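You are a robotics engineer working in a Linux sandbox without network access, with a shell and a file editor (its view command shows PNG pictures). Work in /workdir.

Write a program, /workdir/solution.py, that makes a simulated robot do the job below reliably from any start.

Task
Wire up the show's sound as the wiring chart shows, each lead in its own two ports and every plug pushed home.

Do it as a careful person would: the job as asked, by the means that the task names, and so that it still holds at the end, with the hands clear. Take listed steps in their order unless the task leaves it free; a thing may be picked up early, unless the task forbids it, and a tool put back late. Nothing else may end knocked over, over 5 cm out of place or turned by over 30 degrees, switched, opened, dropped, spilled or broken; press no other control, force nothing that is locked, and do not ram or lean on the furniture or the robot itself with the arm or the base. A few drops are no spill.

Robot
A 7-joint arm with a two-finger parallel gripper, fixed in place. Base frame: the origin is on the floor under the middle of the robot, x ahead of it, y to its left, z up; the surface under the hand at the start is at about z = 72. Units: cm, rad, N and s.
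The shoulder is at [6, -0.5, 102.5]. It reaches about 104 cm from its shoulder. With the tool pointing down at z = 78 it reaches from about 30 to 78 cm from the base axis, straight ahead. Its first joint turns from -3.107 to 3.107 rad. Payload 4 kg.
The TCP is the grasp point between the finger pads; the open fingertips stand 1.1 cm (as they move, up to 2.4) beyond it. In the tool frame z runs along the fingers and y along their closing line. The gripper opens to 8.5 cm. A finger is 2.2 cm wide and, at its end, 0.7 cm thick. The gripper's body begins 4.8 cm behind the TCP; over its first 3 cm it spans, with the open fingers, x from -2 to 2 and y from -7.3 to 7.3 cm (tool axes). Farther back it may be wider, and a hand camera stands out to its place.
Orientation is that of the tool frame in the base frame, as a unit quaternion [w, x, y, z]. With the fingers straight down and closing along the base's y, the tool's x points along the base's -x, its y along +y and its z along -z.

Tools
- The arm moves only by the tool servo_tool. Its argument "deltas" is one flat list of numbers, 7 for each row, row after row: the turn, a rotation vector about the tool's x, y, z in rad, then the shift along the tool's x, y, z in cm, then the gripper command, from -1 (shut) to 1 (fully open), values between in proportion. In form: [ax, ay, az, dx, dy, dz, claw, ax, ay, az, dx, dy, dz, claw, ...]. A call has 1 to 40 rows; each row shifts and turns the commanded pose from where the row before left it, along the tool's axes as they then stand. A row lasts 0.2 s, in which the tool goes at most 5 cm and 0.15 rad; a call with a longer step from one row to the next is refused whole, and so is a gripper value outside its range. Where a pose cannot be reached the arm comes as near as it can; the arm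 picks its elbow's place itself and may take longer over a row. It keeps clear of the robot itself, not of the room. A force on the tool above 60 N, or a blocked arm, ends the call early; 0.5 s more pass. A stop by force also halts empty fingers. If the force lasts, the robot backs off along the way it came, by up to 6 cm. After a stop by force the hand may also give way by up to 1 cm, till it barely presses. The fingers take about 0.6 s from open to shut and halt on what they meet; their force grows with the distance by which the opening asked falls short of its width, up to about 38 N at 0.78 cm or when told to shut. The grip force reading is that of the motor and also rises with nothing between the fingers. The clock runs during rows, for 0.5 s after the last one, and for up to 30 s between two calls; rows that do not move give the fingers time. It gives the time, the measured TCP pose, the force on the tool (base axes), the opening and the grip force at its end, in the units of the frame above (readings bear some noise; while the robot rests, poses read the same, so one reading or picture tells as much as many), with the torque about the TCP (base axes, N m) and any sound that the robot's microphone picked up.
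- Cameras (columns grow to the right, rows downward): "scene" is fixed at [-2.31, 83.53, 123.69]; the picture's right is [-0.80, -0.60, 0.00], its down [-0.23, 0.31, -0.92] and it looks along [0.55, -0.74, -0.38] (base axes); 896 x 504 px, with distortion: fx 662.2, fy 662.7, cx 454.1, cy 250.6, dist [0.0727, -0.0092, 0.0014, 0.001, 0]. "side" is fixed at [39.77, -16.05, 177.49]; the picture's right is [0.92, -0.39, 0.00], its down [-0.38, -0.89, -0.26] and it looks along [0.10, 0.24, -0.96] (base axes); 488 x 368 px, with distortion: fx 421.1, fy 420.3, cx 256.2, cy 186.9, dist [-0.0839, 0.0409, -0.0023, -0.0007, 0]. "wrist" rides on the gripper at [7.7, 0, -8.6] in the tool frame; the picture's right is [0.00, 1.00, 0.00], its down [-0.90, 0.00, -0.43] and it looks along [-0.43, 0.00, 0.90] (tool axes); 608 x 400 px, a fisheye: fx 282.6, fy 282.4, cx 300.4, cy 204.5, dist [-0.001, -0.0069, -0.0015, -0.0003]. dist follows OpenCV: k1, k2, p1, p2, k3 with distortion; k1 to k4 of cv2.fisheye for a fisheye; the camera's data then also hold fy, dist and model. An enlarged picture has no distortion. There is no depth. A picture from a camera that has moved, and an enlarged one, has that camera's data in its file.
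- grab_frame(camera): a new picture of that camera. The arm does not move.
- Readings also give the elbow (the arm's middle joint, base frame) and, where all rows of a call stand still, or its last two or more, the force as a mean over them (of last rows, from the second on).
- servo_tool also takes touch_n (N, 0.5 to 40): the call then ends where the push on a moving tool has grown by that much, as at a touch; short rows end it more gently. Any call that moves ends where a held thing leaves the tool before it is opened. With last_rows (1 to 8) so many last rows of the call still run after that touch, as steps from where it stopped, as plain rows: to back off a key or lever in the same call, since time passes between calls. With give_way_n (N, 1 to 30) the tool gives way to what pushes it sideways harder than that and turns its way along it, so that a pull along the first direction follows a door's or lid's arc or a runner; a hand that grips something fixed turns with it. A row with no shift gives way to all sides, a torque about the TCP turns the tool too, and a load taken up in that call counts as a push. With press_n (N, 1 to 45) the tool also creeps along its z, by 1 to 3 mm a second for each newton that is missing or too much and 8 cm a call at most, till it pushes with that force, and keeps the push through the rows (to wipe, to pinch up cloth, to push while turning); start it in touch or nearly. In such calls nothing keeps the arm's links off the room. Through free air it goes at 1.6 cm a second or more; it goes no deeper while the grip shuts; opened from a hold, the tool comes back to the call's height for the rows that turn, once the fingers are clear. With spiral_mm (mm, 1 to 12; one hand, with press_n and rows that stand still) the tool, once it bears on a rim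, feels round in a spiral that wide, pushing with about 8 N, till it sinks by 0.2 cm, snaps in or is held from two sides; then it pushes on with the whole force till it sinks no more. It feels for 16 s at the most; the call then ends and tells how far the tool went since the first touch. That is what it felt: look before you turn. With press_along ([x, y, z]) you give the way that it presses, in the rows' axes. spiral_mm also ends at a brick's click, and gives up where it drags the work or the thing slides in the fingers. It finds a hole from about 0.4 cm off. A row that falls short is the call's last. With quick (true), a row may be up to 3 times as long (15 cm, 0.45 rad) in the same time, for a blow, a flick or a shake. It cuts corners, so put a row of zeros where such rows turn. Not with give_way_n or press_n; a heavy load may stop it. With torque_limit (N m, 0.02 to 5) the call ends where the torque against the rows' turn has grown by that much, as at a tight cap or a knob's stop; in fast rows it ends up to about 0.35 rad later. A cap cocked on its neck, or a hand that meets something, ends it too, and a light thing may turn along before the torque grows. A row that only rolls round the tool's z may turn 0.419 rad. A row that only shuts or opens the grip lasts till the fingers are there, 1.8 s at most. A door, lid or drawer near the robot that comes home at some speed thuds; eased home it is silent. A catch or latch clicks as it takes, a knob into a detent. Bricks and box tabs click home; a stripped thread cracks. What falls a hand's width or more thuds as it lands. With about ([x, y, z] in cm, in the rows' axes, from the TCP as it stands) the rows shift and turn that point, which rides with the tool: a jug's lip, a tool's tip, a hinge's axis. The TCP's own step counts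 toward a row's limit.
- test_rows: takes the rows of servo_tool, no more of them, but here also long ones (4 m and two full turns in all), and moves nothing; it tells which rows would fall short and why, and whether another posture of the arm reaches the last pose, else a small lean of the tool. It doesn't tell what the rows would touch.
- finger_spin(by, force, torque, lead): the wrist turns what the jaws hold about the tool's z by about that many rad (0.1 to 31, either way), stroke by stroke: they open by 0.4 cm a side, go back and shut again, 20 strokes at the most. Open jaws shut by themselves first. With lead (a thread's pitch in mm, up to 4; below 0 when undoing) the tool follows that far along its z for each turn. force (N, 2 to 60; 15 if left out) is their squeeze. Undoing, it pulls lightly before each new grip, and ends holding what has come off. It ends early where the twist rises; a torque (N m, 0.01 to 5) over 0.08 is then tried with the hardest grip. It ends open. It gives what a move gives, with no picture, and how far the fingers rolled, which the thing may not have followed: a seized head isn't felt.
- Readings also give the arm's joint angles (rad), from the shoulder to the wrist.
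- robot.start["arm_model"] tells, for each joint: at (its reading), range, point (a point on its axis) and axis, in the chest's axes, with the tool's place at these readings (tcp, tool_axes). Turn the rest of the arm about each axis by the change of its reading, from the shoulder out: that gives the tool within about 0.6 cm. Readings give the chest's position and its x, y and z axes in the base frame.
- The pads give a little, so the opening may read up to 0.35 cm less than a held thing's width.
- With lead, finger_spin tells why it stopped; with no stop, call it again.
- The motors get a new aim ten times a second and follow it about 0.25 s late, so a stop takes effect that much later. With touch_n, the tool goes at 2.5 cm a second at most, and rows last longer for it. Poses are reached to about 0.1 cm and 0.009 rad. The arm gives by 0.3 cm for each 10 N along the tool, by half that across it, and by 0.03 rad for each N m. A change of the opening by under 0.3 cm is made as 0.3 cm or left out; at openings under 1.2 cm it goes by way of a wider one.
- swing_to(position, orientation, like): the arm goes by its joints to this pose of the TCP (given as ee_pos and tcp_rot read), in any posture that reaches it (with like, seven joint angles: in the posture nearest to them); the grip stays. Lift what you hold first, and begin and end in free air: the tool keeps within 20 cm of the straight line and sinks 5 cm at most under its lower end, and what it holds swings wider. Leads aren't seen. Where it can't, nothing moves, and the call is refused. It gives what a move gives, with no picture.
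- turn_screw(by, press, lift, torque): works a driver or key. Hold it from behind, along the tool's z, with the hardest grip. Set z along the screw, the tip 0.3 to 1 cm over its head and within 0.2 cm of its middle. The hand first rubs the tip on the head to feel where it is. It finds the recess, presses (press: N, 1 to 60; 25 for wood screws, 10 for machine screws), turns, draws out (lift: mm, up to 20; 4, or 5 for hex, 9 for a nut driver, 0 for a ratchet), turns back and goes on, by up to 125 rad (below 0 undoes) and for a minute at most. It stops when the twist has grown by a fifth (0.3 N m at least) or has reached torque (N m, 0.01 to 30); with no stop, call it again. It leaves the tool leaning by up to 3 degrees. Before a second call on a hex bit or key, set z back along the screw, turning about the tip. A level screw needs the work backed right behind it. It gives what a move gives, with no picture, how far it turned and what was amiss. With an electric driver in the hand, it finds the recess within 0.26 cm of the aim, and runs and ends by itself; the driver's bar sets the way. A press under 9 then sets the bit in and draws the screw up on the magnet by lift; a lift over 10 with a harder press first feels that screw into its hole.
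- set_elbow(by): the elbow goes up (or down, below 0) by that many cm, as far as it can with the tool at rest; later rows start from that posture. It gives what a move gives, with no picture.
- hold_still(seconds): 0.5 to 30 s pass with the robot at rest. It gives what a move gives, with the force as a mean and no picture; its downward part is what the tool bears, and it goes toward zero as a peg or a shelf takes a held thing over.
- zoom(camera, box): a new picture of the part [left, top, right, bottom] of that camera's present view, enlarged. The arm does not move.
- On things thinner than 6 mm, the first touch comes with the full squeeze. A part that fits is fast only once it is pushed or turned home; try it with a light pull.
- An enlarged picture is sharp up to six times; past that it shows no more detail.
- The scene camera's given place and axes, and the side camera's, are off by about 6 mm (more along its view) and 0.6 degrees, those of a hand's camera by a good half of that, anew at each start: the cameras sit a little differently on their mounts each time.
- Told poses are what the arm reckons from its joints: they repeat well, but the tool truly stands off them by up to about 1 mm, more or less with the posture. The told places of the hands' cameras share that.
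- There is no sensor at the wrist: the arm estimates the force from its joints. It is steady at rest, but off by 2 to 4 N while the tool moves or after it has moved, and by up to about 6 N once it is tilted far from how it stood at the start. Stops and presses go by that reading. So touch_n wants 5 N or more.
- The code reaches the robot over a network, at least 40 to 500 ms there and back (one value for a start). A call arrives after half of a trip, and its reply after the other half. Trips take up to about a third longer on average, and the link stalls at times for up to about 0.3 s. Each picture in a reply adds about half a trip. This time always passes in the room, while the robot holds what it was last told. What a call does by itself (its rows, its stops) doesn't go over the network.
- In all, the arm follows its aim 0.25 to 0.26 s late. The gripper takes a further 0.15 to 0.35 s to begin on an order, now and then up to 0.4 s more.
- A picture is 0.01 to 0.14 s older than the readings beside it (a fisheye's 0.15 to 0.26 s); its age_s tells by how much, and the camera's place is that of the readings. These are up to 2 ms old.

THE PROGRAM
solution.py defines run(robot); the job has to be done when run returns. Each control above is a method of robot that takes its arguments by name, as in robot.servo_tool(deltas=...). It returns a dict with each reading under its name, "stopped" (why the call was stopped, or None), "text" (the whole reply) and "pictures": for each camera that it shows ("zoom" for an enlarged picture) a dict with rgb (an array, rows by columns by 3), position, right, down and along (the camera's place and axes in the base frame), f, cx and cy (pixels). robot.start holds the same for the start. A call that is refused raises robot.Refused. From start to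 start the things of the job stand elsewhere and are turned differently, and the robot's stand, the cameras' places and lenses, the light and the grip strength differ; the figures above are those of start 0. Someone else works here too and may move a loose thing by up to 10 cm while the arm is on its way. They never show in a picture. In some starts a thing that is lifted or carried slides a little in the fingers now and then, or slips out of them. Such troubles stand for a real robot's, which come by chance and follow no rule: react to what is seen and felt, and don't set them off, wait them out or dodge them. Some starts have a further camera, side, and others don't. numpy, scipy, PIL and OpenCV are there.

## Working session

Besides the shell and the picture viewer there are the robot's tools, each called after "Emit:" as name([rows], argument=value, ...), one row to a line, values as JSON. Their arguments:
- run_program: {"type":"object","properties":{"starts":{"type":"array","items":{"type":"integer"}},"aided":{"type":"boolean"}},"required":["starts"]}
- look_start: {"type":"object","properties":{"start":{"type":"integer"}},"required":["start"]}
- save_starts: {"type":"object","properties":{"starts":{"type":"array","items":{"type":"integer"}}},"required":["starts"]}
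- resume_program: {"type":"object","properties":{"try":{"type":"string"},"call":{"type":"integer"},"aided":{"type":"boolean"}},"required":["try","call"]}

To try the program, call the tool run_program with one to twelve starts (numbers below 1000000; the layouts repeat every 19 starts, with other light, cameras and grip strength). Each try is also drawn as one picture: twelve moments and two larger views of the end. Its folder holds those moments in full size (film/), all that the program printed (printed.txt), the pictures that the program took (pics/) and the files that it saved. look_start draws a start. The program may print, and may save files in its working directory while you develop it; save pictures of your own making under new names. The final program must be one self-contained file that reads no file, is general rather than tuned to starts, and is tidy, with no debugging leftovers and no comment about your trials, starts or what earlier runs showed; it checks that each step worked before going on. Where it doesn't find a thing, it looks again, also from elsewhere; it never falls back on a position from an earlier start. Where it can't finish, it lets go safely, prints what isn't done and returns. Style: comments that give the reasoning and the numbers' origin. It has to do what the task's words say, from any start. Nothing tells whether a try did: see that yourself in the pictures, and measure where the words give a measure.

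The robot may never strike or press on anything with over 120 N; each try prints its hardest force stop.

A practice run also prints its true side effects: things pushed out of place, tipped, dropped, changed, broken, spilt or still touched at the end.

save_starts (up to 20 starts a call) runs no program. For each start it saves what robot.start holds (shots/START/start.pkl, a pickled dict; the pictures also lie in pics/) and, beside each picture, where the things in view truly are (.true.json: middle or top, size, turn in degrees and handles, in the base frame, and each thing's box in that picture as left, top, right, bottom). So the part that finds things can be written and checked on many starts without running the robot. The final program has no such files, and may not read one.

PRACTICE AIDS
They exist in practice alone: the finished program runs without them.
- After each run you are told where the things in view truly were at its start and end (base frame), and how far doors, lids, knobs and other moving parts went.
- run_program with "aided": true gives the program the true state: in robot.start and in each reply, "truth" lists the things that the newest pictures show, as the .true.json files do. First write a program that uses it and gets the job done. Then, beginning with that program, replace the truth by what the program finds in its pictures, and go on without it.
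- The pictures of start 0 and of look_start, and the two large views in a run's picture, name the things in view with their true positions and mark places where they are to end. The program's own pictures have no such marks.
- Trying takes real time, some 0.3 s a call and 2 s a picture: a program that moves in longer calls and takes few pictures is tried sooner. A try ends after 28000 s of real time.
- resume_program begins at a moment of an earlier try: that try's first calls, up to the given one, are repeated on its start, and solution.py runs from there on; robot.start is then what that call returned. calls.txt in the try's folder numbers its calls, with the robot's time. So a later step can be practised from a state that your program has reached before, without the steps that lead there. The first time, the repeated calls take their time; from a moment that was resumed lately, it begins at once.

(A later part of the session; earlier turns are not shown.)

```bash
cd /workdir && cat dev/src/c_chart.py dev/src/d_leads.py dev/src/f_measure.py
```

```text
# -------------------------------------------------------------------- reading the chart

# Hues in degrees, once the ground is made grey; white has none.
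HUES = {"red": 0, "orange": 25, "yellow": 49, "green": 125, "blue": 218}
COLOURS = [*HUES, "white"]


def colour_layers(rgb, ground):
    """For each colour of lead but white, how much each pixel looks like it, from 0 to 1."""
    hue, saturation, value = cv2.split(cv2.cvtColor((rgb + 4) / (ground + 4), cv2.COLOR_RGB2HSV))
    nearest = np.abs(wrap(rad(hue[..., None] - list(HUES.values())))).argmin(-1)
    # The green is a dull one: its saturation is 0.45, that of the others 0.7.
    vivid = np.clip((saturation - np.where(nearest == 3, 0.17, 0.25)) / 0.2, 0, 1) * (value > 0.25)
    return {colour: (vivid * (nearest == i)).astype(np.float32) for i, colour in enumerate(HUES)}


def on_board(px):
    """Points on a plane that leans behind the mixer about as the chart does, 1 mm a pixel.

    As long as the camera stands still, it doesn't matter that the chart is off this plane.
    """
    z = 40 - px[..., 1] / 10
    return np.stack([13 + 0.3 * z, 35 - px[..., 0] / 10, z], -1)


def find_rows(view):
    """Ways to see the chart: its rows' colours from the top, and a homography.

    Each row is a coloured bar between two labels.  The homography takes (along, row), where
    the bars run from along = 0 to 1, to the pixels of on_board.
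    """
    rgb, _ = view.sample(on_board(np.dstack(np.meshgrid(np.arange(700), np.arange(420)))))
    paper = np.median(rgb[150:300, 280:420], axis=(0, 1))
    bars = {}
    for colour, layer in colour_layers(cv2.GaussianBlur(rgb, (0, 0), 0.8), paper).items():
        labels, _ = ndimage.label(layer > 0.3)
        found = []
        for i, box in enumerate(ndimage.find_objects(labels), 1):
            y, x = np.nonzero(labels[box] == i) + np.array([[box[0].start], [box[1].start]])
            length = 12 ** 0.5 * x.std()        # the spread of an evenly filled bar
            if 70 < length < 190 and 4 < len(x) / length < 18:
                line = np.polyfit(x, y, 1)
                ends = x.mean() + np.array([-0.5, 0.5]) * length
                if abs(line[0]) < 0.5 and (y - np.polyval(line, x)).std() < 6:
                    found.append((abs(x.mean() - 350), np.column_stack([ends, np.polyval(line, ends)])))
        if not found:
            return []
        bars[colour] = min(found, key=lambda bar: bar[0])[1]
    order = sorted(bars, key=lambda colour: bars[colour][:, 1].mean())
    ends = np.concatenate([bars[colour] for colour in order])
    # The white bar doesn't stand out.  Its row is the one that leaves the rows evenly spaced.
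    layouts = []
    for white in range(6):
        ideal = grid([row for row in range(6) if row != white], (0, 1))[:, ::-1].copy()
        homography, _ = cv2.findHomography(ideal, ends)
        if homography is not None and np.abs(cv2.perspectiveTransform(ideal[None], homography) - ends).max() < 4:
            layouts.append((order[:white] + ["white"] + order[white:], homography))
    return layouts


def ink_columns(ink):
    """A line of text, cut to its ink and brought to 160 columns of 16 blurred values."""
    y, x = np.nonzero(ink > 0.5)
    line = cv2.resize(ink[y.min():y.max() + 1, x.min():x.max() + 1].astype(np.float32), (160, 16),
                      interpolation=cv2.INTER_AREA)
    return cv2.GaussianBlur(line, (0, 0), 0.8).T


def lettered(name):
    """A port's name in bold letters like the chart's, as ink_columns gives it."""
    image = Image.new("L", (500, 80))
    pen, font = ImageDraw.Draw(image), ImageFont.load_default(60)
    pen.text((5, 70), name.replace(" ", "  "), 255, font, anchor="ls", stroke_width=1)
    if name.endswith("1"):      # on the chart it has a foot
        right = image.getbbox()[2]
        pen.rectangle((right - 18, 65, right + 9, 70), 255)
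    return ink_columns(np.array(image) / 255)


def read_label(grey):
    """The port's name that is most like the text in this picture of a label, or None."""
    paper = cv2.morphologyEx(grey, cv2.MORPH_CLOSE, np.ones((21, 21))) + 1
    ink = 1 - grey / paper
    ink = np.clip(2 * ink / np.percentile(ink, 95) - 0.6, 0, 1)
    labels, _ = ndimage.label(ink > 0.3)
    # The label's frame is cut by the picture's edge or is a flat line; letters are tall.
    letters = [i for i, (rows, _) in enumerate(ndimage.find_objects(labels), 1)
               if rows.start > 0 and rows.stop < len(ink) and rows.stop - rows.start > 0.25 * len(ink)]
    ink[~np.isin(labels, letters)] = 0
    if (ink > 0.5).sum() < 100:
        return None
    # The letters differ in width from ours, so the columns are matched elastically.
    unlike = ((ink_columns(ink)[:, None, None] - [lettered(name) for name in PORT_PATTERN]) ** 2).mean(-1)
    total = np.where(np.arange(160) < 2, unlike[0], np.inf)
    for step in unlike[1:]:
        before = np.pad(total, ((0, 0), (2, 0)), constant_values=np.inf)
        total = step + np.minimum(before[:, 1:-1], np.minimum(before[:, 2:], before[:, :-2]) + 0.05)
    return list(PORT_PATTERN)[total[:, -2:].min(1).argmin()]


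def read_row(arm, row, homography):
    """The names to the left and right of a bar, each read in an enlarged picture of its own."""
    names = []
    for middle in (-0.445, 1.445):      # the labels' measures, in bar lengths and rows
        spots = np.meshgrid(middle + np.linspace(-0.43, 0.43, 310), row + np.linspace(-0.47, 0.15, 62))
        points = on_board(cv2.perspectiveTransform(np.dstack(spots), homography))
        view = arm.look(points[::61, ::309].reshape(-1, 3))
        names.append(read_label(view.sample(points)[0].mean(2)))
    return tuple(names)


def read_chart(arm):
    """The two ports of each lead.  A reading counts if it names every port."""
    board = np.r_[grid([12], (-28, 22), [0]), grid([24], (-32, 24), [32])]
    for eye in ((-22, -4, 48), (-20, -18, 52), (-20, 12, 52), (-12, -4, 56), (-28, -4, 44)):
        go_high(arm, viewing_pose(arm, board, eye, rad(-110), 0))
        for colours, homography in find_rows(arm.look(board)):
            wiring = {colour: read_row(arm, row, homography) for row, colour in enumerate(colours)}
            if set(itertools.chain(*wiring.values())) == set(PORT_PATTERN):
                return wiring
    raise Trouble("the wiring chart could not be read")

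# -------------------------------------------------------------------- finding the leads

# A plug's score is 1 if all of it shows.  Under 0.5 it is partly covered, or it is no plug
# but a bundle of cords.
SURE, FAINT = 0.5, 0.28


class Plug:
    """A plug on the table: the middle of its barrel and the heading of its pin."""

    def __init__(self, colour, size, middle, yaw, score):
        self.colour, self.size, self.middle, self.yaw, self.score = colour, size, middle, yaw, score

    def at(self, ahead):
        return self.middle + np.multiply.outer(ahead, heading(self.yaw))


def table_layers(rgb, seen):
    """The colour layers of a picture of the table, with layers for white and black."""
    table = np.median(rgb[seen], axis=0)
    layers = colour_layers(rgb, table)
    # White and black are told against the table near by, which has glare and shadows.
    grey = rgb.mean(2)
    coarse = cv2.resize(grey, None, fx=0.25, fy=0.25, interpolation=cv2.INTER_AREA)
    ground = cv2.resize(ndimage.percentile_filter(coarse, 60, size=15), grey.shape[::-1]) + 1.0
    neutral = rgb / table * table.mean()
    room = np.maximum(np.minimum(1.75 * ground, 245) - ground, 20)      # glare leaves less
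    layers["white"] = np.clip((neutral.min(2) - ground) / room * 3 - 1, 0, 1) * (sum(layers.values()) < 0.3)
    layers["black"] = np.clip((0.7 - neutral.max(2) / ground) / 0.2, 0, 1)
    return layers


class TopView:
    """The table as seen from straight above, and what lies on it.

    It is pieced together from tiles: a view, and the two corners of the part that it shows.
    loose gives the size and number of each colour's loose plugs, plugged the ports in use.
    """

    CELL = 0.07
    LEVEL = 0.6     # the height of the plugs' axes: there the picture is true to place

    def __init__(self, tiles, loose, plugged):
        corners = np.array([corner for _, *pair in tiles for corner in pair])
        self.low, high = corners.min(0), corners.max(0)
        x, y = np.meshgrid(*[np.arange(a, b, self.CELL) for a, b in zip(self.low, high)], indexing="ij")
        self.points = np.dstack([x, y, np.full_like(x, self.LEVEL)])
        self.layers = {colour: np.zeros(x.shape, np.float32) for colour in (*COLOURS, "black")}
        slant = np.full(x.shape, np.inf)
        for view, (_, right), (_, left) in tiles:
            part = np.s_[:, slice(*np.searchsorted(y[0], (right, left)))]
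            rgb, seen = view.sample(self.points[part])
            # Plugs that are in their ports hang in front of the table in the picture.
            hidden = np.zeros(x.shape, np.uint8)
            for port in plugged:
                outline = view.project(port + grid((0, -BARREL - SLEEVE), (-0.9, 0.9), (-0.7, 0.7)))
                outline = self.cells(view.on_plane(outline, 2, self.LEVEL))[:, ::-1]
                cv2.fillConvexPoly(hidden, cv2.convexHull(outline.astype(np.int32)), 1)
            offset = np.where(seen & (hidden[part] == 0), np.abs(y[part] - (left + right) / 2), np.inf)
            better = offset < slant[part]
            slant[part][better] = offset[better]
            for colour, layer in table_layers(cv2.GaussianBlur(rgb, (0, 0), 0.7), seen).items():
                self.layers[colour][part][better] = layer[better]
        self.seen = np.isfinite(slant)
        self.dark = self.layers.pop("black")
        self.filled = np.minimum(sum(self.layers.values()), 1)
        self.loose_ends = {colour: loose[colour][1] if colour in loose else 0 for colour in COLOURS}
        self.plugs = [plug for colour, (size, count) in loose.items()
                      for plug in self.find_plugs(colour, size)[:count]]

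    def cells(self, points):
        return (points[..., :2] - self.low) / self.CELL

    def read(self, layer, points):
        return ndimage.map_coordinates(layer, np.moveaxis(self.cells(points), -1, 0), order=1, output=float)

    def leads_with(self, loose_ends, but=None):
        """A layer of the leads that have so many loose ends, widened by 0.5 cm."""
        layers = [self.layers[colour] for colour in COLOURS if self.loose_ends[colour] == loose_ends and colour != but]
        return cv2.dilate(np.max([0 * self.filled, *layers], 0), np.ones((15, 15)))

    def find_plugs(self, colour, size):
        """Plugs of one colour, the clearest first: a barrel, the black sleeve, then the cord."""
        own = self.layers[colour]
        # Another lead may lie over a plug, so its colour doesn't count against one.
        other = self.filled - own - (self.layers["white"] if colour != "white" else 0)
        other = np.maximum(other, 0)
        barrel = 2 * np.maximum(cv2.morphologyEx(own, cv2.MORPH_CLOSE, np.ones((4, 4))), 0.6 * other) - 1
        sleeve = 2 * np.maximum(self.dark, 0.35 * other) - 1
        # Only a barrel, not a cord, fills most of a square of 1 cm.
        square = (round(1 / self.CELL),) * 2
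        likely = (cv2.blur(barrel, square) > 0.25) & (cv2.blur(own, square) > 0.25)
        starts = self.points[::3, ::3][likely[::3, ::3]]

        def score(places, r=size[0]):
            def mean(layer, ahead, aside):
                spots = (places[:, :2] @ [1, 1j])[:, None] + np.exp(1j * places[:, 2:]) * (grid(ahead, aside) @ [1, 1j])
                return self.read(layer, flat(spots)).mean(1)

            along, aside = np.linspace(-1.25, 1.25, 7), (0.13 - r, -0.25, 0, 0.25, r - 0.13)
            body = (mean(barrel, along, aside) + np.minimum(3 * mean(own, along, aside) - 1, 0)
                    - 0.4 * mean(own, along[1:-1], (-r - 0.12, r + 0.12))
                    - 0.3 * mean(own, (-1.6, 1.6), (-0.42, 0.42)))
            tail = 0.75 * mean(sleeve, (-1.75, -1.95, -2.15), (-0.14, 0, 0.14)) + 0.25 * mean(barrel, (-2.7, -2.95), [0])
            return body * (0.6 + 0.4 * tail)

        plugs = []
        places = np.array([(x, y, yaw) for x, y, _ in starts for yaw in rad(np.arange(0, 360, 12))]).reshape(-1, 3)
        scores = score(places)
        while len(scores) and scores.max() > FAINT / 2:
            best = places[scores.argmax()]
            for reach in (0.16, 0.08, 0.04):
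                near = best + grid(*[(-1, -0.5, 0, 0.5, 1)] * 3) * [reach, reach, reach * 0.8]
                fits = score(near)
                best = near[fits > fits.max() - 0.003].mean(0)
            plug = Plug(colour, size, np.r_[best[:2], size[0]], best[2], fits.max())
            if plug.score > FAINT and -STRIP < plug.middle[0] < -0.55:
                plugs.append(plug)
            gap = np.linalg.norm(places[:, None, :2] - plug.at(np.linspace(-1.2, 1.2, 7))[:, :2], axis=2)
            scores[gap.min(1) < 2 * size[0] - 0.3] = 0
        return sorted(plugs, key=lambda plug: -plug.score)

    def follow(self, colour, start, yaws):
        """A cord from a point on, as far as it can be followed: a point every 0.5 cm.

        It leaves in one of those headings.  The 150 best paths so far are carried along.
        """
        own = self.layers[colour]
        # Going on under another lead costs little, over the bare table much.
        gain = cv2.GaussianBlur(1.5 * own + 0.45 * (self.filled - own), (0, 0), 0.15 / self.CELL) - 0.5
        paths, totals = np.full((len(yaws), 1), start @ [1, 1j, 0]), np.zeros(len(yaws))
        turns = rad(np.arange(-24, 25, 4))      # a cord bends no tighter than 1.2 cm
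        best = (0, paths[0])
        for _ in range(int(2 * CORD_LENGTH)):
            yaws = (yaws[:, None] + turns).ravel()
            ends = np.repeat(paths[:, -1], len(turns)) + 0.5 * np.exp(1j * yaws)
            gains = np.where(self.read(self.seen, flat(ends)) > 0.5, self.read(gain, flat(ends)), -0.5)
            totals = (totals[:, None] - 2 * turns ** 2).ravel() + gains
            keep = np.argsort(-totals)[:150]
            paths = np.column_stack([paths[keep // len(turns)], ends[keep]])
            yaws, totals = yaws[keep], totals[keep]
            if totals[0] > best[0]:
                best = (totals[0], paths[0])
            elif totals[0] < best[0] - 1.5:
                break
        return flat(best[1], CORD_R)

    def trace(self, plug):
        """The cord from a plug's sleeve on."""
        return self.follow(plug.colour, plug.at(-BARREL / 2 - SLEEVE), np.array([plug.yaw + np.pi]))

    def cord_ends(self, colour, size):
        """Stand-ins for a plug that isn't seen, at the places where its cord is lost to view."""
        labels, count = ndimage.label(self.layers[colour] > 0.5)
        if count == 0:
            return []
        piece = self.points[labels == 1 + np.bincount(labels.ravel())[1:].argmax()]
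        cord = piece[[len(piece) // 4]]
        ends = []
        for _ in range(2):      # out to one end, and from there to the other
            cord = self.follow(colour, cord[-1], rad(np.arange(0, 360, 30)))
            if len(cord) > 8:
                along = unit(cord[-2] - cord[-5])
                ends.append(Plug(colour, size, cord[-2] + (BARREL / 2 + SLEEVE) * along,
                                 np.arctan2(along[1], along[0]), 0))
        return ends

    def draw(self, layer, points, width, value):
        """Set layer to value along a line through the points."""
        cells = np.round(16 * self.cells(points)[:, ::-1]).astype(np.int32)
        cv2.polylines(layer, [cells], False, value, max(1, round(width / self.CELL)), shift=4)

    def heights(self, target=None):
        """How high the leads lie at each cell, without the target plug."""
        own = self.layers[target.colour].copy() if target else 0
        rest = self.filled - own
        if target:
            self.draw(own, target.at(np.array([-1.6, 1.2])), 2 * target.size[0] + 0.6, 0)
            pin = target.at(np.array([1.4, 1.4 + target.size[2]]))
            self.draw(own, pin, 1.1, 0)
            if target.colour != "white":    # a bare pin glints like the white lead
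                glint = self.layers["white"].copy()
                self.draw(glint, pin, 1.1, 0)
                rest = rest - self.layers["white"] + glint
        heights = ((own + rest > 0.5) * 2 * CORD_R).astype(np.float32)
        if target:
            # A cord that crosses the barrel is stiff enough to stay high on either side.
            axis = target.at(np.linspace(-BARREL / 2, BARREL / 2, 15))
            crossed = axis[self.read(rest, axis) > 0.5]
            if len(crossed):
                distance = np.linalg.norm((self.points - crossed.mean(0))[..., :2], axis=2)
                heights += (heights > 0) * np.maximum(2 * target.size[0] - 0.25 * distance, 0)
        for plug in self.plugs:
            if plug is not target and plug.score > SURE:
                r, pin_r, pin = plug.size
                self.draw(heights, plug.at(np.array([-2.2, 1.4 + pin - pin_r])), max(2 * pin_r, 0.5), r + 0.35)
                self.draw(heights, plug.at(np.array([-1.1, 1.1])), 2 * r, 2 * r)
        return heights



# ----------------------------------------------------------------------- measuring a plug

def outline_fit(view, size, fronts, axes, width, with_pin):
    """How well the outline of a plug lies on edges of the picture, from 0 to 1.

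    There is one trial place for each of fronts (the middle of the barrel's front) and axes.
    Colours are compared across the outline, width cm to either side of it.
    """
    r, pin_r, pin = size
    to_eye = view.position - fronts
    side = unit(np.cross(axes, to_eye))
    basis = np.stack([axes, side, np.cross(side, axes)], 1)
    blur = 0.7 * width * view.f[0] / np.linalg.norm(to_eye[0])
    picture = cv2.GaussianBlur(view.rgb.astype(np.float32), (0, 0), blur)

    def rim(ahead, radius, degrees):
        return np.column_stack([np.full(len(degrees), ahead), radius * heading(rad(degrees))[:, :2]])

    def colours(out):
        # The barrel's rear is rounded off.  The pads hide the sides but for their front end.
        parts = [rim(out, r, np.linspace(35, 145, 10)), rim(-BARREL - out, 0.88 * r, np.linspace(50, 130, 10)),
                 grid(np.linspace(-0.55 if with_pin else -2.3, -0.1, 5), (-r - out, r + out), [0])]
        if with_pin:
            parts += [grid(np.linspace(0.6, pin - 0.35, 3), (-pin_r - out, pin_r + out), [0]),
                      grid([pin + out], np.linspace(-0.35, 0.35, 6) * pin_r, [0]),
                      rim(out, r, -np.array([30, 40, 50, 58, 122, 130, 140, 150]))]
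        px = view.project(fronts[:, None] + np.concatenate(parts) @ basis).astype(np.float32)
        return cv2.remap(picture, px, None, cv2.INTER_LINEAR, borderMode=cv2.BORDER_REPLICATE)

    step = np.linalg.norm(colours(width) - colours(-width), axis=-1)
    edge = step / (step + 20)       # saturates, so that no single glint decides
    if with_pin:
        # The far half of the front rim is an edge of its own only to an eye well ahead of it.
        shows = np.clip((to_eye * axes).sum(-1, keepdims=True) / 0.6 - 1, 0, 1)
        edge[:, -8:] = shows * edge[:, -8:] + (1 - shows) * 0.3
    return edge.mean(1)


def measure_hold(view, pose, hold, size):
    """The hold as this picture of the hand shows it, or None if the plug isn't made out.

    Between the pads a plug can slide two ways and pitch.  Its small freedom to the side is
    fitted too, lest it spoil the rest.
    """
    axes = tool_axes(pose)
    sight = unit((pose[:3] - view.position) @ axes + hold.front) * [1, 0, 1]
    ways = np.array([hold.at(1) - hold.front, sight, (0, 1, 0)])

    def best_of(trials, width):
        """The best of each row of trials, and its fit."""
        tried = trials.reshape(-1, 5)
        tilts = hold.tilt + tried[:, 3]
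        along = np.column_stack([np.cos(tilts), tried[:, 4], np.sin(tilts)])
        fit = outline_fit(view, size, placed(pose, hold.front + tried[:, :3] @ ways), along @ axes.T, width, True)
        # In doubt, the plug has neither pitched nor slid.
        fit -= 0.02 * np.minimum(np.abs(tried[:, 3]) / 0.1, 1) + 0.02 * (tried[:, :2] ** 2).sum(1)
        fit = fit.reshape(trials.shape[:2])
        return trials[np.arange(len(fit)), fit.argmax(1)], fit.max(1)

    # Only a sharp fit tells the pitches apart, so each is fitted by itself.
    pitches = grid([0], [0], [0], rad(np.arange(-30, 31, 2)), [0])
    best, _ = best_of(pitches[:, None] + grid(np.linspace(-1.2, 1.2, 49), np.linspace(-0.9, 0.9, 10), (-0.04, 0.04),
                                              [0], [0]), 0.04)
    steps = grid(*[(0, -1, 1)] * 5) * [0.03, 0.12, 0.03, rad(0.5), 0.015]
    for scale in (1, 1, 0.7, 0.5, 0.3):
        best, fits = best_of(best[:, None] + scale * steps, 0.02)
    best, fit = best[fits.argmax()], fits.max()
    global FIT; FIT = fit
    return Hold(hold.front + best[:3] @ ways, hold.tilt + best[3]) if fit > 0.5 else None


def measure_gap(view, port, size):
    """How far a plug stands out of its port, from a picture from above; None if none is seen."""
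    trials = grid(np.arange(-0.15, size[2], 0.03), np.linspace(-0.16, 0.16, 9), np.linspace(-0.12, 0.12, 7))
    fronts = port + trials * [-1, 1, 0]
    fit = outline_fit(view, size, fronts, heading(trials[:, 2]), 0.04, False)
    global FIT; FIT = fit.max()
    return trials[fit.argmax(), 0] if fit.max() > 0.56 else None
```

```bash
cd /workdir && cat dev/src/e_plan.py
```

```text
# ------------------------------------------------------------------------ planning grasps

PAD = 1.1           # half the width of a finger
FINGER = 0.75       # its thickness at the tip
PUSH, HARD_PUSH = 32, 45        # N; the task says that a plug takes 45 at the most
HOP = 1.4           # a barrel that is lifted this far passes over the other leads
SAG = rad(10)       # PUSH at the fingertips, 20 cm from the wrist, at 0.03 rad for each N m


def hand_outline(opening):
    """Points on the hand's outside, from the fingertips, in tool axes.

    The measures were taken from side views of the gripper.
    """
    w = opening / 2
    back = np.r_[0, 0.5, 1.2:11.5:0.7]
    side = np.interp(back, (0, 0.5, 3.3, 4, 8.7, 10, 11.5),
                     (w + FINGER, w + 1.35, w + 1.5, w + 3.05, 6.3, 6.4, 4.5))
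    depth = np.interp(back, (3.3, 4), (PAD, 1.4))
    parts = [np.column_stack([i * depth, j * side, -back]) for i in (-1, 1) for j in (-1, 1)]
    # Up to the ports' height the points stand so close that no plug fits between them.
    parts += [np.column_stack([i * depth, j * side, -back])[:8]
              for i, j in np.r_[grid((-1, 1), (-0.5, 0, 0.5)), grid([0], (-1, 1))]]
    parts.append(grid((-1.95, 1.95), (-w - 2, w + 2), -np.arange(3.9, 11.5, 0.9)))     # inner links
    parts += [flat(3.75 * np.exp(1j * rad(np.arange(0, 360, 30))), z) for z in (-11.4, -13, -15, -19, -26)]
    parts.append(grid((-5.5, -3.3), (-1.5, 1.5), (-10.2, -12, -13.7)))                 # box at the back
    parts += [grid([x], (-1.3, 1.3), [z]) for x, z in ((6.5, -11.5), (7.7, -11), (8.9, -10.4), (10, -12.8))]
    parts.append(grid((4, 7.8), (-4.5, 0, 4.5), (-15.4, -18.4)))                       # wrist module
    return np.concatenate(parts)


def placed(poses, points):
    """Points given in tool axes from the fingertips, for each pose: poses by points by 3."""
    return poses[..., None, :3] + points @ np.swapaxes(tool_axes(poses), -1, -2)


class Desk:
    """The ports, the plugs that are in them, and all that the hand has to keep clear of."""

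    def __init__(self, ports):
        self.ports = ports
        self.plugged = {}       # port's name: how far its plug stands out, None till it is seen

    def obstacles(self):
        """Boxes as (low corner, high corner); sizes as measured in enlarged pictures."""
        y = {name: port[1] for name, port in self.ports.items()}
        left, speaker = y["HOST OUT"], y["SPEAKER IN"]
        boxes = [
            ((0, speaker - 4.6, -9), (10, left + 3.1, 8.4)),                        # all the fronts
            ((1.5, y["RECORDER B"] - 3.5, 0), (10, y["MIXER IN 1"] + 2.5, 10)),     # knobs and keys
            ((3.9, y["STOVE OUT"] - 3.1, 0), (7, left + 3.1, 12.5)),                # aerials
            ((0, speaker - 4.6, 0), (9, speaker + 4.6, 14.4)),
            ((11, speaker, 0), (50, left, 34)),                                     # the chart
            ((-30, left + 16, -9), (30, 200, 200)),                                 # a stand by the table
            ((-40, -200, 0), (50, speaker - 19, 15)),                               # ornaments
        ]
        # A plug in its port, with the first 2.5 cm of its cord, which hardly bend.
        boxes += [(self.ports[name] - (BARREL + SLEEVE + 2.5, 0.7, 0.7), self.ports[name] + (0, 0.7, 0.7))
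                  for name in self.plugged]
        return np.array(boxes, np.float32)

    def clearance(self, poses, opening):
        """The least distance from the hand to an obstacle; below 0 they overlap."""
        points = placed(poses, hand_outline(opening)).astype(np.float32)
        first, last = points.reshape(-1, 3).min(0), points.reshape(-1, 3).max(0)
        least = np.full(poses.shape[:-1], 5.0)
        for low, high in self.obstacles():
            if (first < high + 5).all() and (last > low - 5).all():
                out = np.maximum(low - points, points - high)
                distance = np.linalg.norm(np.maximum(out, 0), axis=-1) + np.minimum(out.max(-1), 0)
                least = np.minimum(least, distance.min(-1))
        return least


class Hold:
    """Where a plug sits in the hand: the middle of its barrel's front, from the fingertips
    in tool axes, and the hand's tilt at which the plug is level.  The pads see to the rest."""

    def __init__(self, front, tilt):
        self.front, self.tilt = np.array([front[0], 0, front[2]]), tilt

    def at(self, ahead):
        return self.front + np.multiply.outer(ahead, [np.cos(self.tilt), 0, np.sin(self.tilt)])

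    def pose(self, front, roll):
        """The hand's pose that has the barrel's front there, pointing into the boxes."""
        pose = np.array([0, 0, 0, 0, self.tilt, roll])
        return shifted(pose, front - tool_axes(pose) @ self.front)


class Grasp:
    """A pose for the fingers to come down in, and their opening on the way.

    kind is "plug" (to plug it in), "barrel" or "cord" (to shift it by that part, to the pose
    goal) or "edge" (to haul it up); behind is how far along the lead it is from the barrel's
    middle.
    """

    def __init__(self, kind, plug, pose, opening, cost, behind):
        self.kind, self.plug, self.pose = kind, plug, pose
        self.opening, self.cost, self.behind = opening, cost, behind
        self.goal = None

    def above(self, height):
        """On the way in: straight above, but for the hand's roll."""
        yaw, _, roll = self.pose[3:]
        return shifted(self.pose, height * (np.array([0, 0, 1]) - np.tan(roll) * heading(yaw + np.pi / 2)))

    def hold(self):
        return Hold((self.plug.at(BARREL / 2) - self.pose[:3]) @ tool_axes(self.pose), self.pose[4])


def across(points, yaws, tilts, rolls, floor, opening):
    """Poses that straddle a round thing, at points on its axis, with the lowest corner of
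    the fingers at the height floor; and how long a line the pads then touch on it."""
    lowest = PAD * np.abs(np.sin(tilts)) * np.cos(rolls) + (opening / 2 + FINGER) * np.abs(np.sin(rolls))
    past = (points[:, 2] - floor - lowest) / np.cos(rolls)
    tips = points + (past * np.sin(rolls))[:, None] * heading(yaws + np.pi / 2)
    tips[:, 2] = floor + lowest
    touch = PAD + np.clip(past / np.maximum(np.abs(np.tan(tilts)), 0.1), -PAD, PAD)
    return np.column_stack([tips, yaws, tilts, rolls]), touch


def dragged(chain, moves):
    """Where the last two points of a chain end if its first link is dragged by each move.

    All are x + iy.  The other links trail, each after the one before.
    """
    lengths = np.abs(np.diff(chain))
    chain = np.tile(chain, (len(moves), 1))
    for _ in range(15):
        chain[:, :2] += moves[:, None] / 15
        for i in range(2, chain.shape[1]):
            chain[:, i] = chain[:, i - 1] + lengths[i - 1] * np.exp(1j * np.angle(chain[:, i] - chain[:, i - 1]))
    return chain[:, -2], chain[:, -1]


def least_cost(grasps):
    return min(filter(None, grasps), key=lambda grasp: grasp.cost, default=None)


class Planner:
    """Chooses grasps.  Costs are in arbitrary units: 0 is ideal, 2 is doubtful."""

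    def __init__(self, arm, desk):
        self.arm, self.desk = arm, desk
        self.failed = []        # grasps that did not work

    def crushing(self, top, heights, poses, opening, width):
        """A cost for leads under the fingers, on their way down and in to that width.

        It is the mean depth to which the fingers would press into them, 1.5 for 0.1 mm.
        """
        sweep = np.linspace(width / 2, opening / 2 + FINGER + 0.1, 9)
        along = np.linspace(-PAD - 0.1, PAD + 0.1, 9)
        knuckle = opening / 2 + np.array([1.05, 1.35])
        points = placed(poses, np.concatenate([grid(along, np.r_[-sweep, sweep], [0]),
                                               grid(along[2:-2], np.r_[-knuckle, knuckle], [-0.5])]))
        return 150 * np.maximum(top.read(heights, points) - np.maximum(points[..., 2], 0.05), 0).mean(1)

    def cheapest(self, kind, plug, poses, opening, cost, behind, margin=0.2):
        """A dozen or more of the cheapest poses that the arm reaches and that clear the boxes."""
        poses = self.arm.unwound(poses)
        strain = self.arm.strain(poses)
        cost = cost + strain ** 2
        for grasp in self.failed:
            if grasp.kind == kind:
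                cost = cost + np.maximum(1.5 - np.linalg.norm(poses[:, :2] - grasp.pose[:2], axis=1) / 2, 0)
        order = np.array([i for i in np.argsort(cost) if strain[i] < 1 and cost[i] < 15], int)
        grasps = []
        for part in np.array_split(order, len(order) // 300 + 1):
            if len(grasps) >= 12 or not len(part):
                break
            clear = self.desk.clearance(poses[part], opening)
            grasps += [Grasp(kind, plug, poses[i], opening, cost[i] + max(0, margin + 0.5 - c), behind[i])
                       for i, c in zip(part, clear) if c > margin]
        return grasps

    def port_roll(self, hold, port, slack=0.0):
        """The roll about the plug's axis that is easiest on the arm at this port, or None.

        slack eases the limits, for a plug that is already in the hand.
        """
        rolls = rad(np.arange(-45, 46, 5))
        poses = np.array([[hold.pose(port - (back, 0, 0), roll) for back in (0, 4.5)] for roll in rolls])
        strain = self.arm.strain(poses.reshape(-1, 6)).reshape(-1, 2).max(1)
        # Under the push the hand swings towards the boxes.
        sagged = Hold(hold.front, hold.tilt - SAG)
        clear = self.desk.clearance(np.array([sagged.pose(port, roll) for roll in rolls]), 2.2)
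        cost = 3 * strain ** 2 + np.abs(rolls) + np.maximum(-clear, 0)
        cost += 100 * ((strain > 1 + slack) | (clear < -slack))
        return rolls[cost.argmin()] if cost.min() < 100 else None

    def for_plugging(self, top, plug, port):
        """The best grasp across the barrel from which the plug can go into the port, or None.

        The camera is on the pin's side, where it sees the pin.  The fingers point some 17
        degrees ahead, which lifts the camera over the boxes and keeps the links off their
        fronts, and take the barrel's rear two thirds.
        """
        heights, r = top.heights(plug), plug.size[0]
        behind, turn, tilt, roll = grid((0.5, 0.75, 0.3), rad([0, -7, 7]), rad([13, 17, 20]),
                                        rad(np.arange(-12, 13, 3))).T
        grasps = []
        for gap in (0.5, 0.3):
            opening = 2 * (r + gap)
            poses, touch = across(plug.at(-behind), plug.yaw + turn, tilt, roll, 0.03, opening)
            # On too short a line of touch the plug pitches or is squeezed out.
            cost = (self.crushing(top, heights, poses, opening, 2 * r) + 3 * np.abs(turn) + 2 * np.abs(roll)
                    + 3 * np.abs(tilt - rad(17)) + np.abs(behind - 0.5) + 2 * (0.5 - gap)
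                    + 2 * np.maximum(1.7 - touch, 0) + 20 * (touch < 1.2))
            grasps += self.cheapest("plug", plug, poses, opening, cost, behind)
        grasps.sort(key=lambda grasp: grasp.cost)
        return next((grasp for grasp in grasps[:60] if self.port_roll(grasp.hold(), port) is not None), None)

    def barrel_pinch(self, top, plug):
        """The best way to pinch a barrel that only has to be shifted, or None.

        The hand may lean away from a box, or to keep one finger above a cord.  Beyond 24
        degrees that finger would hardly get behind the barrel.
        """
        opening = 2 * plug.size[0] + 0.4
        side, roll, tilt, turn, behind = grid((0, np.pi), rad(np.arange(-24, 25, 4)), rad([0, 7, -7]),
                                              rad([0, -10, 10]), (0, 0.7, -0.7)).T
        poses, _ = across(plug.at(-behind), plug.yaw + side + turn, tilt, roll, -0.05, opening)
        cost = (0.4 + self.crushing(top, top.heights(plug), poses, opening, opening - 0.4) + 8 * roll ** 2
                + 3 * np.abs(tilt) + 3 * np.abs(turn) + 0.5 * np.abs(behind))
        return least_cost(self.cheapest("barrel", plug, poses, opening, cost, behind, margin=0.05))

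    def cord_press(self, top, plug, cord, stretch):
        """The best way to set the shut fingertips on a stretch of the cord, or None.

        The cord clings to them more than to the table, so it can be slid even from the foot
        of a box, where no finger fits behind it.  The nearer the plug, the better it follows.
        """
        stretch = range(stretch[0], min(stretch[1], len(cord) - 2))
        if not stretch:
            return None
        i, turn, aside, tilt = grid(stretch, rad(np.arange(0, 360, 22.5)), (0, -1, 1), rad([0, 5, -5])).T
        i = i.astype(int)
        yaws = np.angle((cord[i - 2] - cord[i + 2]) @ [1, 1j, 0])
        aside *= 0.3 + 0.3 * np.abs(np.sin(turn))       # the cord stays 0.45 inside the tips' edge
        tips = cord[i] + aside[:, None] * heading(yaws + np.pi / 2) + (0, 0, 0.05)
        poses = np.column_stack([tips, yaws + turn, tilt, np.zeros(len(i))])
        others = top.heights()
        top.draw(others, cord, 0.9, 0)
        under = top.read(others, placed(poses, grid(np.linspace(-1.2, 1.2, 7), np.linspace(-1.1, 1.1, 7), [0])))
        own = top.read(top.layers[plug.colour], cord[i[:, None] + np.arange(-2, 3)]).mean(1)
        behind = BARREL / 2 + SLEEVE + 0.5 * i
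        cost = (0.4 + 20 * under.mean(1) + 4 * (1 - own) + 0.08 * behind + 0.4 * np.abs(aside) + 5 * np.abs(tilt)
                + np.maximum(2 - STRIP - poses[:, 0], 0))
        return least_cost(self.cheapest("cord", plug, poses, 0.0, cost, behind, margin=0.05))

    def edge_pinch(self, top, plug):
        """The best way to pinch a cord just outside the table's edge, over which it hangs."""
        band = (np.abs(top.points[..., 0] + STRIP - 0.8) < 0.5) & (top.layers[plug.colour] > 0.5)
        places = top.points[band][:, 1]
        if not len(places):
            return None
        nearest = places[np.abs(places - plug.middle[1]).argmin()]
        y = np.median(places[np.abs(places - nearest) < 1.5])
        out, depth, yaw, tilt, roll = grid((1.45, 1.9), (1.5, 0.8), (0, np.pi), rad(np.arange(-30, 31, 10)),
                                           rad(np.arange(-30, 31, 10))).T
        poses = np.column_stack([-STRIP - out, np.full(len(out), y), -depth, yaw, tilt, roll])
        hand = placed(poses, hand_outline(3.5))
        on_table = ((hand[..., 0] > -STRIP - 0.2) & (hand[..., 2] < 0.6)).any(1)
        cost = out - depth / 2 + np.abs(tilt) + np.abs(roll) + 50 * on_table
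        return least_cost(self.cheapest("edge", plug, poses, 3.5, cost, np.zeros(len(out))))

    def hoisting_way(self, grasp, anchor):
        """Poses that haul a cord up from the edge and lay it down towards the row's middle.

        The hand stays as far from the lead's port as it began, less a little for the bend.
        High over that port it is farther from the edge than the rest of the cord is long.
        """
        start = grasp.pose
        sleeve = np.array([-BARREL - SLEEVE, start[1] if anchor is None else anchor[1], PORT_Z])
        reach = min(np.linalg.norm(start[:3] - sleeve), STRIP) - 3
        inward = -np.sign(sleeve[1])
        way = [grasp.above(6)]
        for back, aside, up in ((1, 0.15, 1), (0.15, 0.35, 1), (0.25, 1, 0.9), (0.55, 1, 0.15)):
            place = sleeve + reach * unit(np.array([-back, inward * aside, up]))
            poses = grid(*place[:, None], [start[3]], *[rad(np.arange(-40, 41, 10))] * 2)
            cost = 5 * self.arm.strain(poses) ** 2 + np.linalg.norm(poses[:, 4:], axis=1)
            way.append(poses[(cost + 50 * (self.desk.clearance(poses, 4.0) < 1.5)).argmin()])
        return way

    def for_shifting(self, top, plug, anchor):
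        """The best way to get a plug into the open, or None.

        anchor is the port that holds the lead's other end, or None.  Only the plug's own
        half of the cord counts: the other may arch up to that port.
        """
        cord = top.trace(plug)
        grasps = [self.cord_press(top, plug, cord, stretch) for stretch in ((3, 9), (9, 25), (25, 50))]
        grasps = list(filter(None, grasps + [plug.score and self.barrel_pinch(top, plug)]))
        for grasp in grasps:
            self.set_goal(top, cord, grasp, anchor)
        return least_cost(grasps)

    def edge_risk(self, top, plug, cord, held, moves):
        """For each move of a cord by its point held, how many cm it would push another lead
        on into the table's outer third.  One with neither end in a port might fall off."""
        others = top.leads_with(2, but=plug.colour)
        # The plug's side goes all the way; on the other side the move dies away in 25 cm.
        number = np.arange(0, min(len(cord), held + 40), 4)
        starts = np.r_[plug.at(np.array([0, 2.5])), cord[number]] @ [1, 1j, 0]
        moves, same = np.unique(moves, return_inverse=True)
        ends = starts + np.outer(moves, np.r_[1, 1, np.minimum(1 - (number - held) / 50, 1)])
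        way = np.linspace(starts, ends, 16)
        pushed = np.clip(np.minimum(way.real, -2 / 3 * STRIP) - ends.real, 0, None)
        return (pushed * (top.read(others, flat(way)) > 0.5)).max((0, 2))[same]

    def set_goal(self, top, cord, grasp, anchor):
        """Find the pose to which the hand should take a lead so that its plug lies free."""
        plug = grasp.plug
        turns = rad(np.arange(-90, 91, 15)) if grasp.kind == "barrel" else [0]
        dx, dy, turn = grid(np.arange(-15, 16, 1.0), np.arange(-15, 16, 1.0), turns).T
        moves = dx + 1j * dy
        poses = grasp.pose + np.column_stack([dx, dy, turn]) @ np.eye(6)[[0, 1, 3]]
        # The cord is stiff.  It springs back from a short move or a sharp turn, and a long
        # move drags the rest of it about.
        cost = 0.1 * np.abs(moves) + 0.8 * np.abs(turn) + 50 * (np.abs(moves) < 3.5)
        pointing, middles = np.exp(1j * (plug.yaw + turn)), plug.middle @ [1, 1j, 0] + moves
        held = int(2 * max(grasp.behind - BARREL / 2 - SLEEVE, 0))
        if grasp.behind > 7:
            # From here on the plug trails.  Links of 4 cm stand for the cord's stiffness;
            # it can't be pushed.
            chain = np.r_[cord[np.linspace(held, 0, held // 8 + 2).astype(int)], plug.at([BARREL / 2])] @ [1, 1j, 0]
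            rears, fronts = dragged(chain, moves)
            pointing = np.exp(1j * np.angle(fronts - rears))
            middles = fronts - BARREL / 2 * pointing
            cost += 0.5 * np.maximum((moves * np.exp(-1j * np.angle(chain[1] - chain[0]))).real, 0)

        heights = top.heights(plug)
        top.draw(heights, cord[:held + 16], 0.9, 0)
        room = cv2.distanceTransform((heights == 0).astype(np.uint8), cv2.DIST_L2, 3) * top.CELL
        # A later grasp needs 2.3 cm beside the barrel, and a little more for a miss.
        for along, wanted in ((-1.4, 3.0), (0.5, 3.0), (3.0, 1.2)):
            cost += np.maximum(wanted - top.read(room, flat(middles + along * pointing)), 0)
        if grasp.kind == "cord":        # what lies in the way is swept along
            for start, end in ((plug.middle, middles), (grasp.pose[:3], poses[:, :2] @ [1, 1j])):
                way = flat(np.linspace(start @ [1, 1j, 0], end, 16)[3:])
                cost += 0.8 * (top.read(room, way) < 0.6).any(0)
            # A cord that is held at both ends may then wind round the fingers.
            met = np.maximum.accumulate(top.read(top.leads_with(0), way) > 0.5)
            cost += 0.3 * np.abs(moves) * met.sum(0) / 16
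        cost += 2 * self.edge_risk(top, plug, cord, held, moves)
        later = np.column_stack([flat(middles), np.angle(pointing), np.outer(np.ones(len(moves)), (rad(17), 0))])
        cost += 2 * self.arm.strain(later) ** 2 + 2 * self.arm.strain(poses) ** 2
        # The open hand needs 7.5 cm before the boxes.  A plug that isn't seen may hang well
        # below the table's edge.
        from_edge = 6 if plug.score else 14
        cost += 1.5 * np.maximum(middles.real + 7.5, 0) + np.maximum(from_edge - STRIP - middles.real, 0)
        cost += 5 * np.maximum(3 - STRIP - poses[:, 0], 0)
        cost += 50 * (np.abs(self.arm.unwound(poses)[:, 3] - poses[:, 3]) > 1)
        if anchor is not None:
            cost += np.maximum(np.linalg.norm(poses[:, :3] - anchor, axis=1) + grasp.behind - CORD_LENGTH, 0)
        best = np.argsort(cost)[:250]
        cost[best] += 50 * (self.desk.clearance(poses[best], 2.2) < 0.5)
        best = best[np.argsort(cost[best])[:100]]
        ways = np.linspace(grasp.pose, poses[best], 8)
        ways[..., 2] += HOP * (grasp.kind == "barrel")
        clear = self.desk.clearance(ways.reshape(-1, 6), 0.0).reshape(8, -1)
        cost[best] += 50 * (clear.min(0) < np.minimum(clear[0] - 0.05, 0.4))
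        i = best[cost[best].argmin()]
        grasp.goal, grasp.cost = poses[i], grasp.cost + min(0.4 * cost[i], 10)
```

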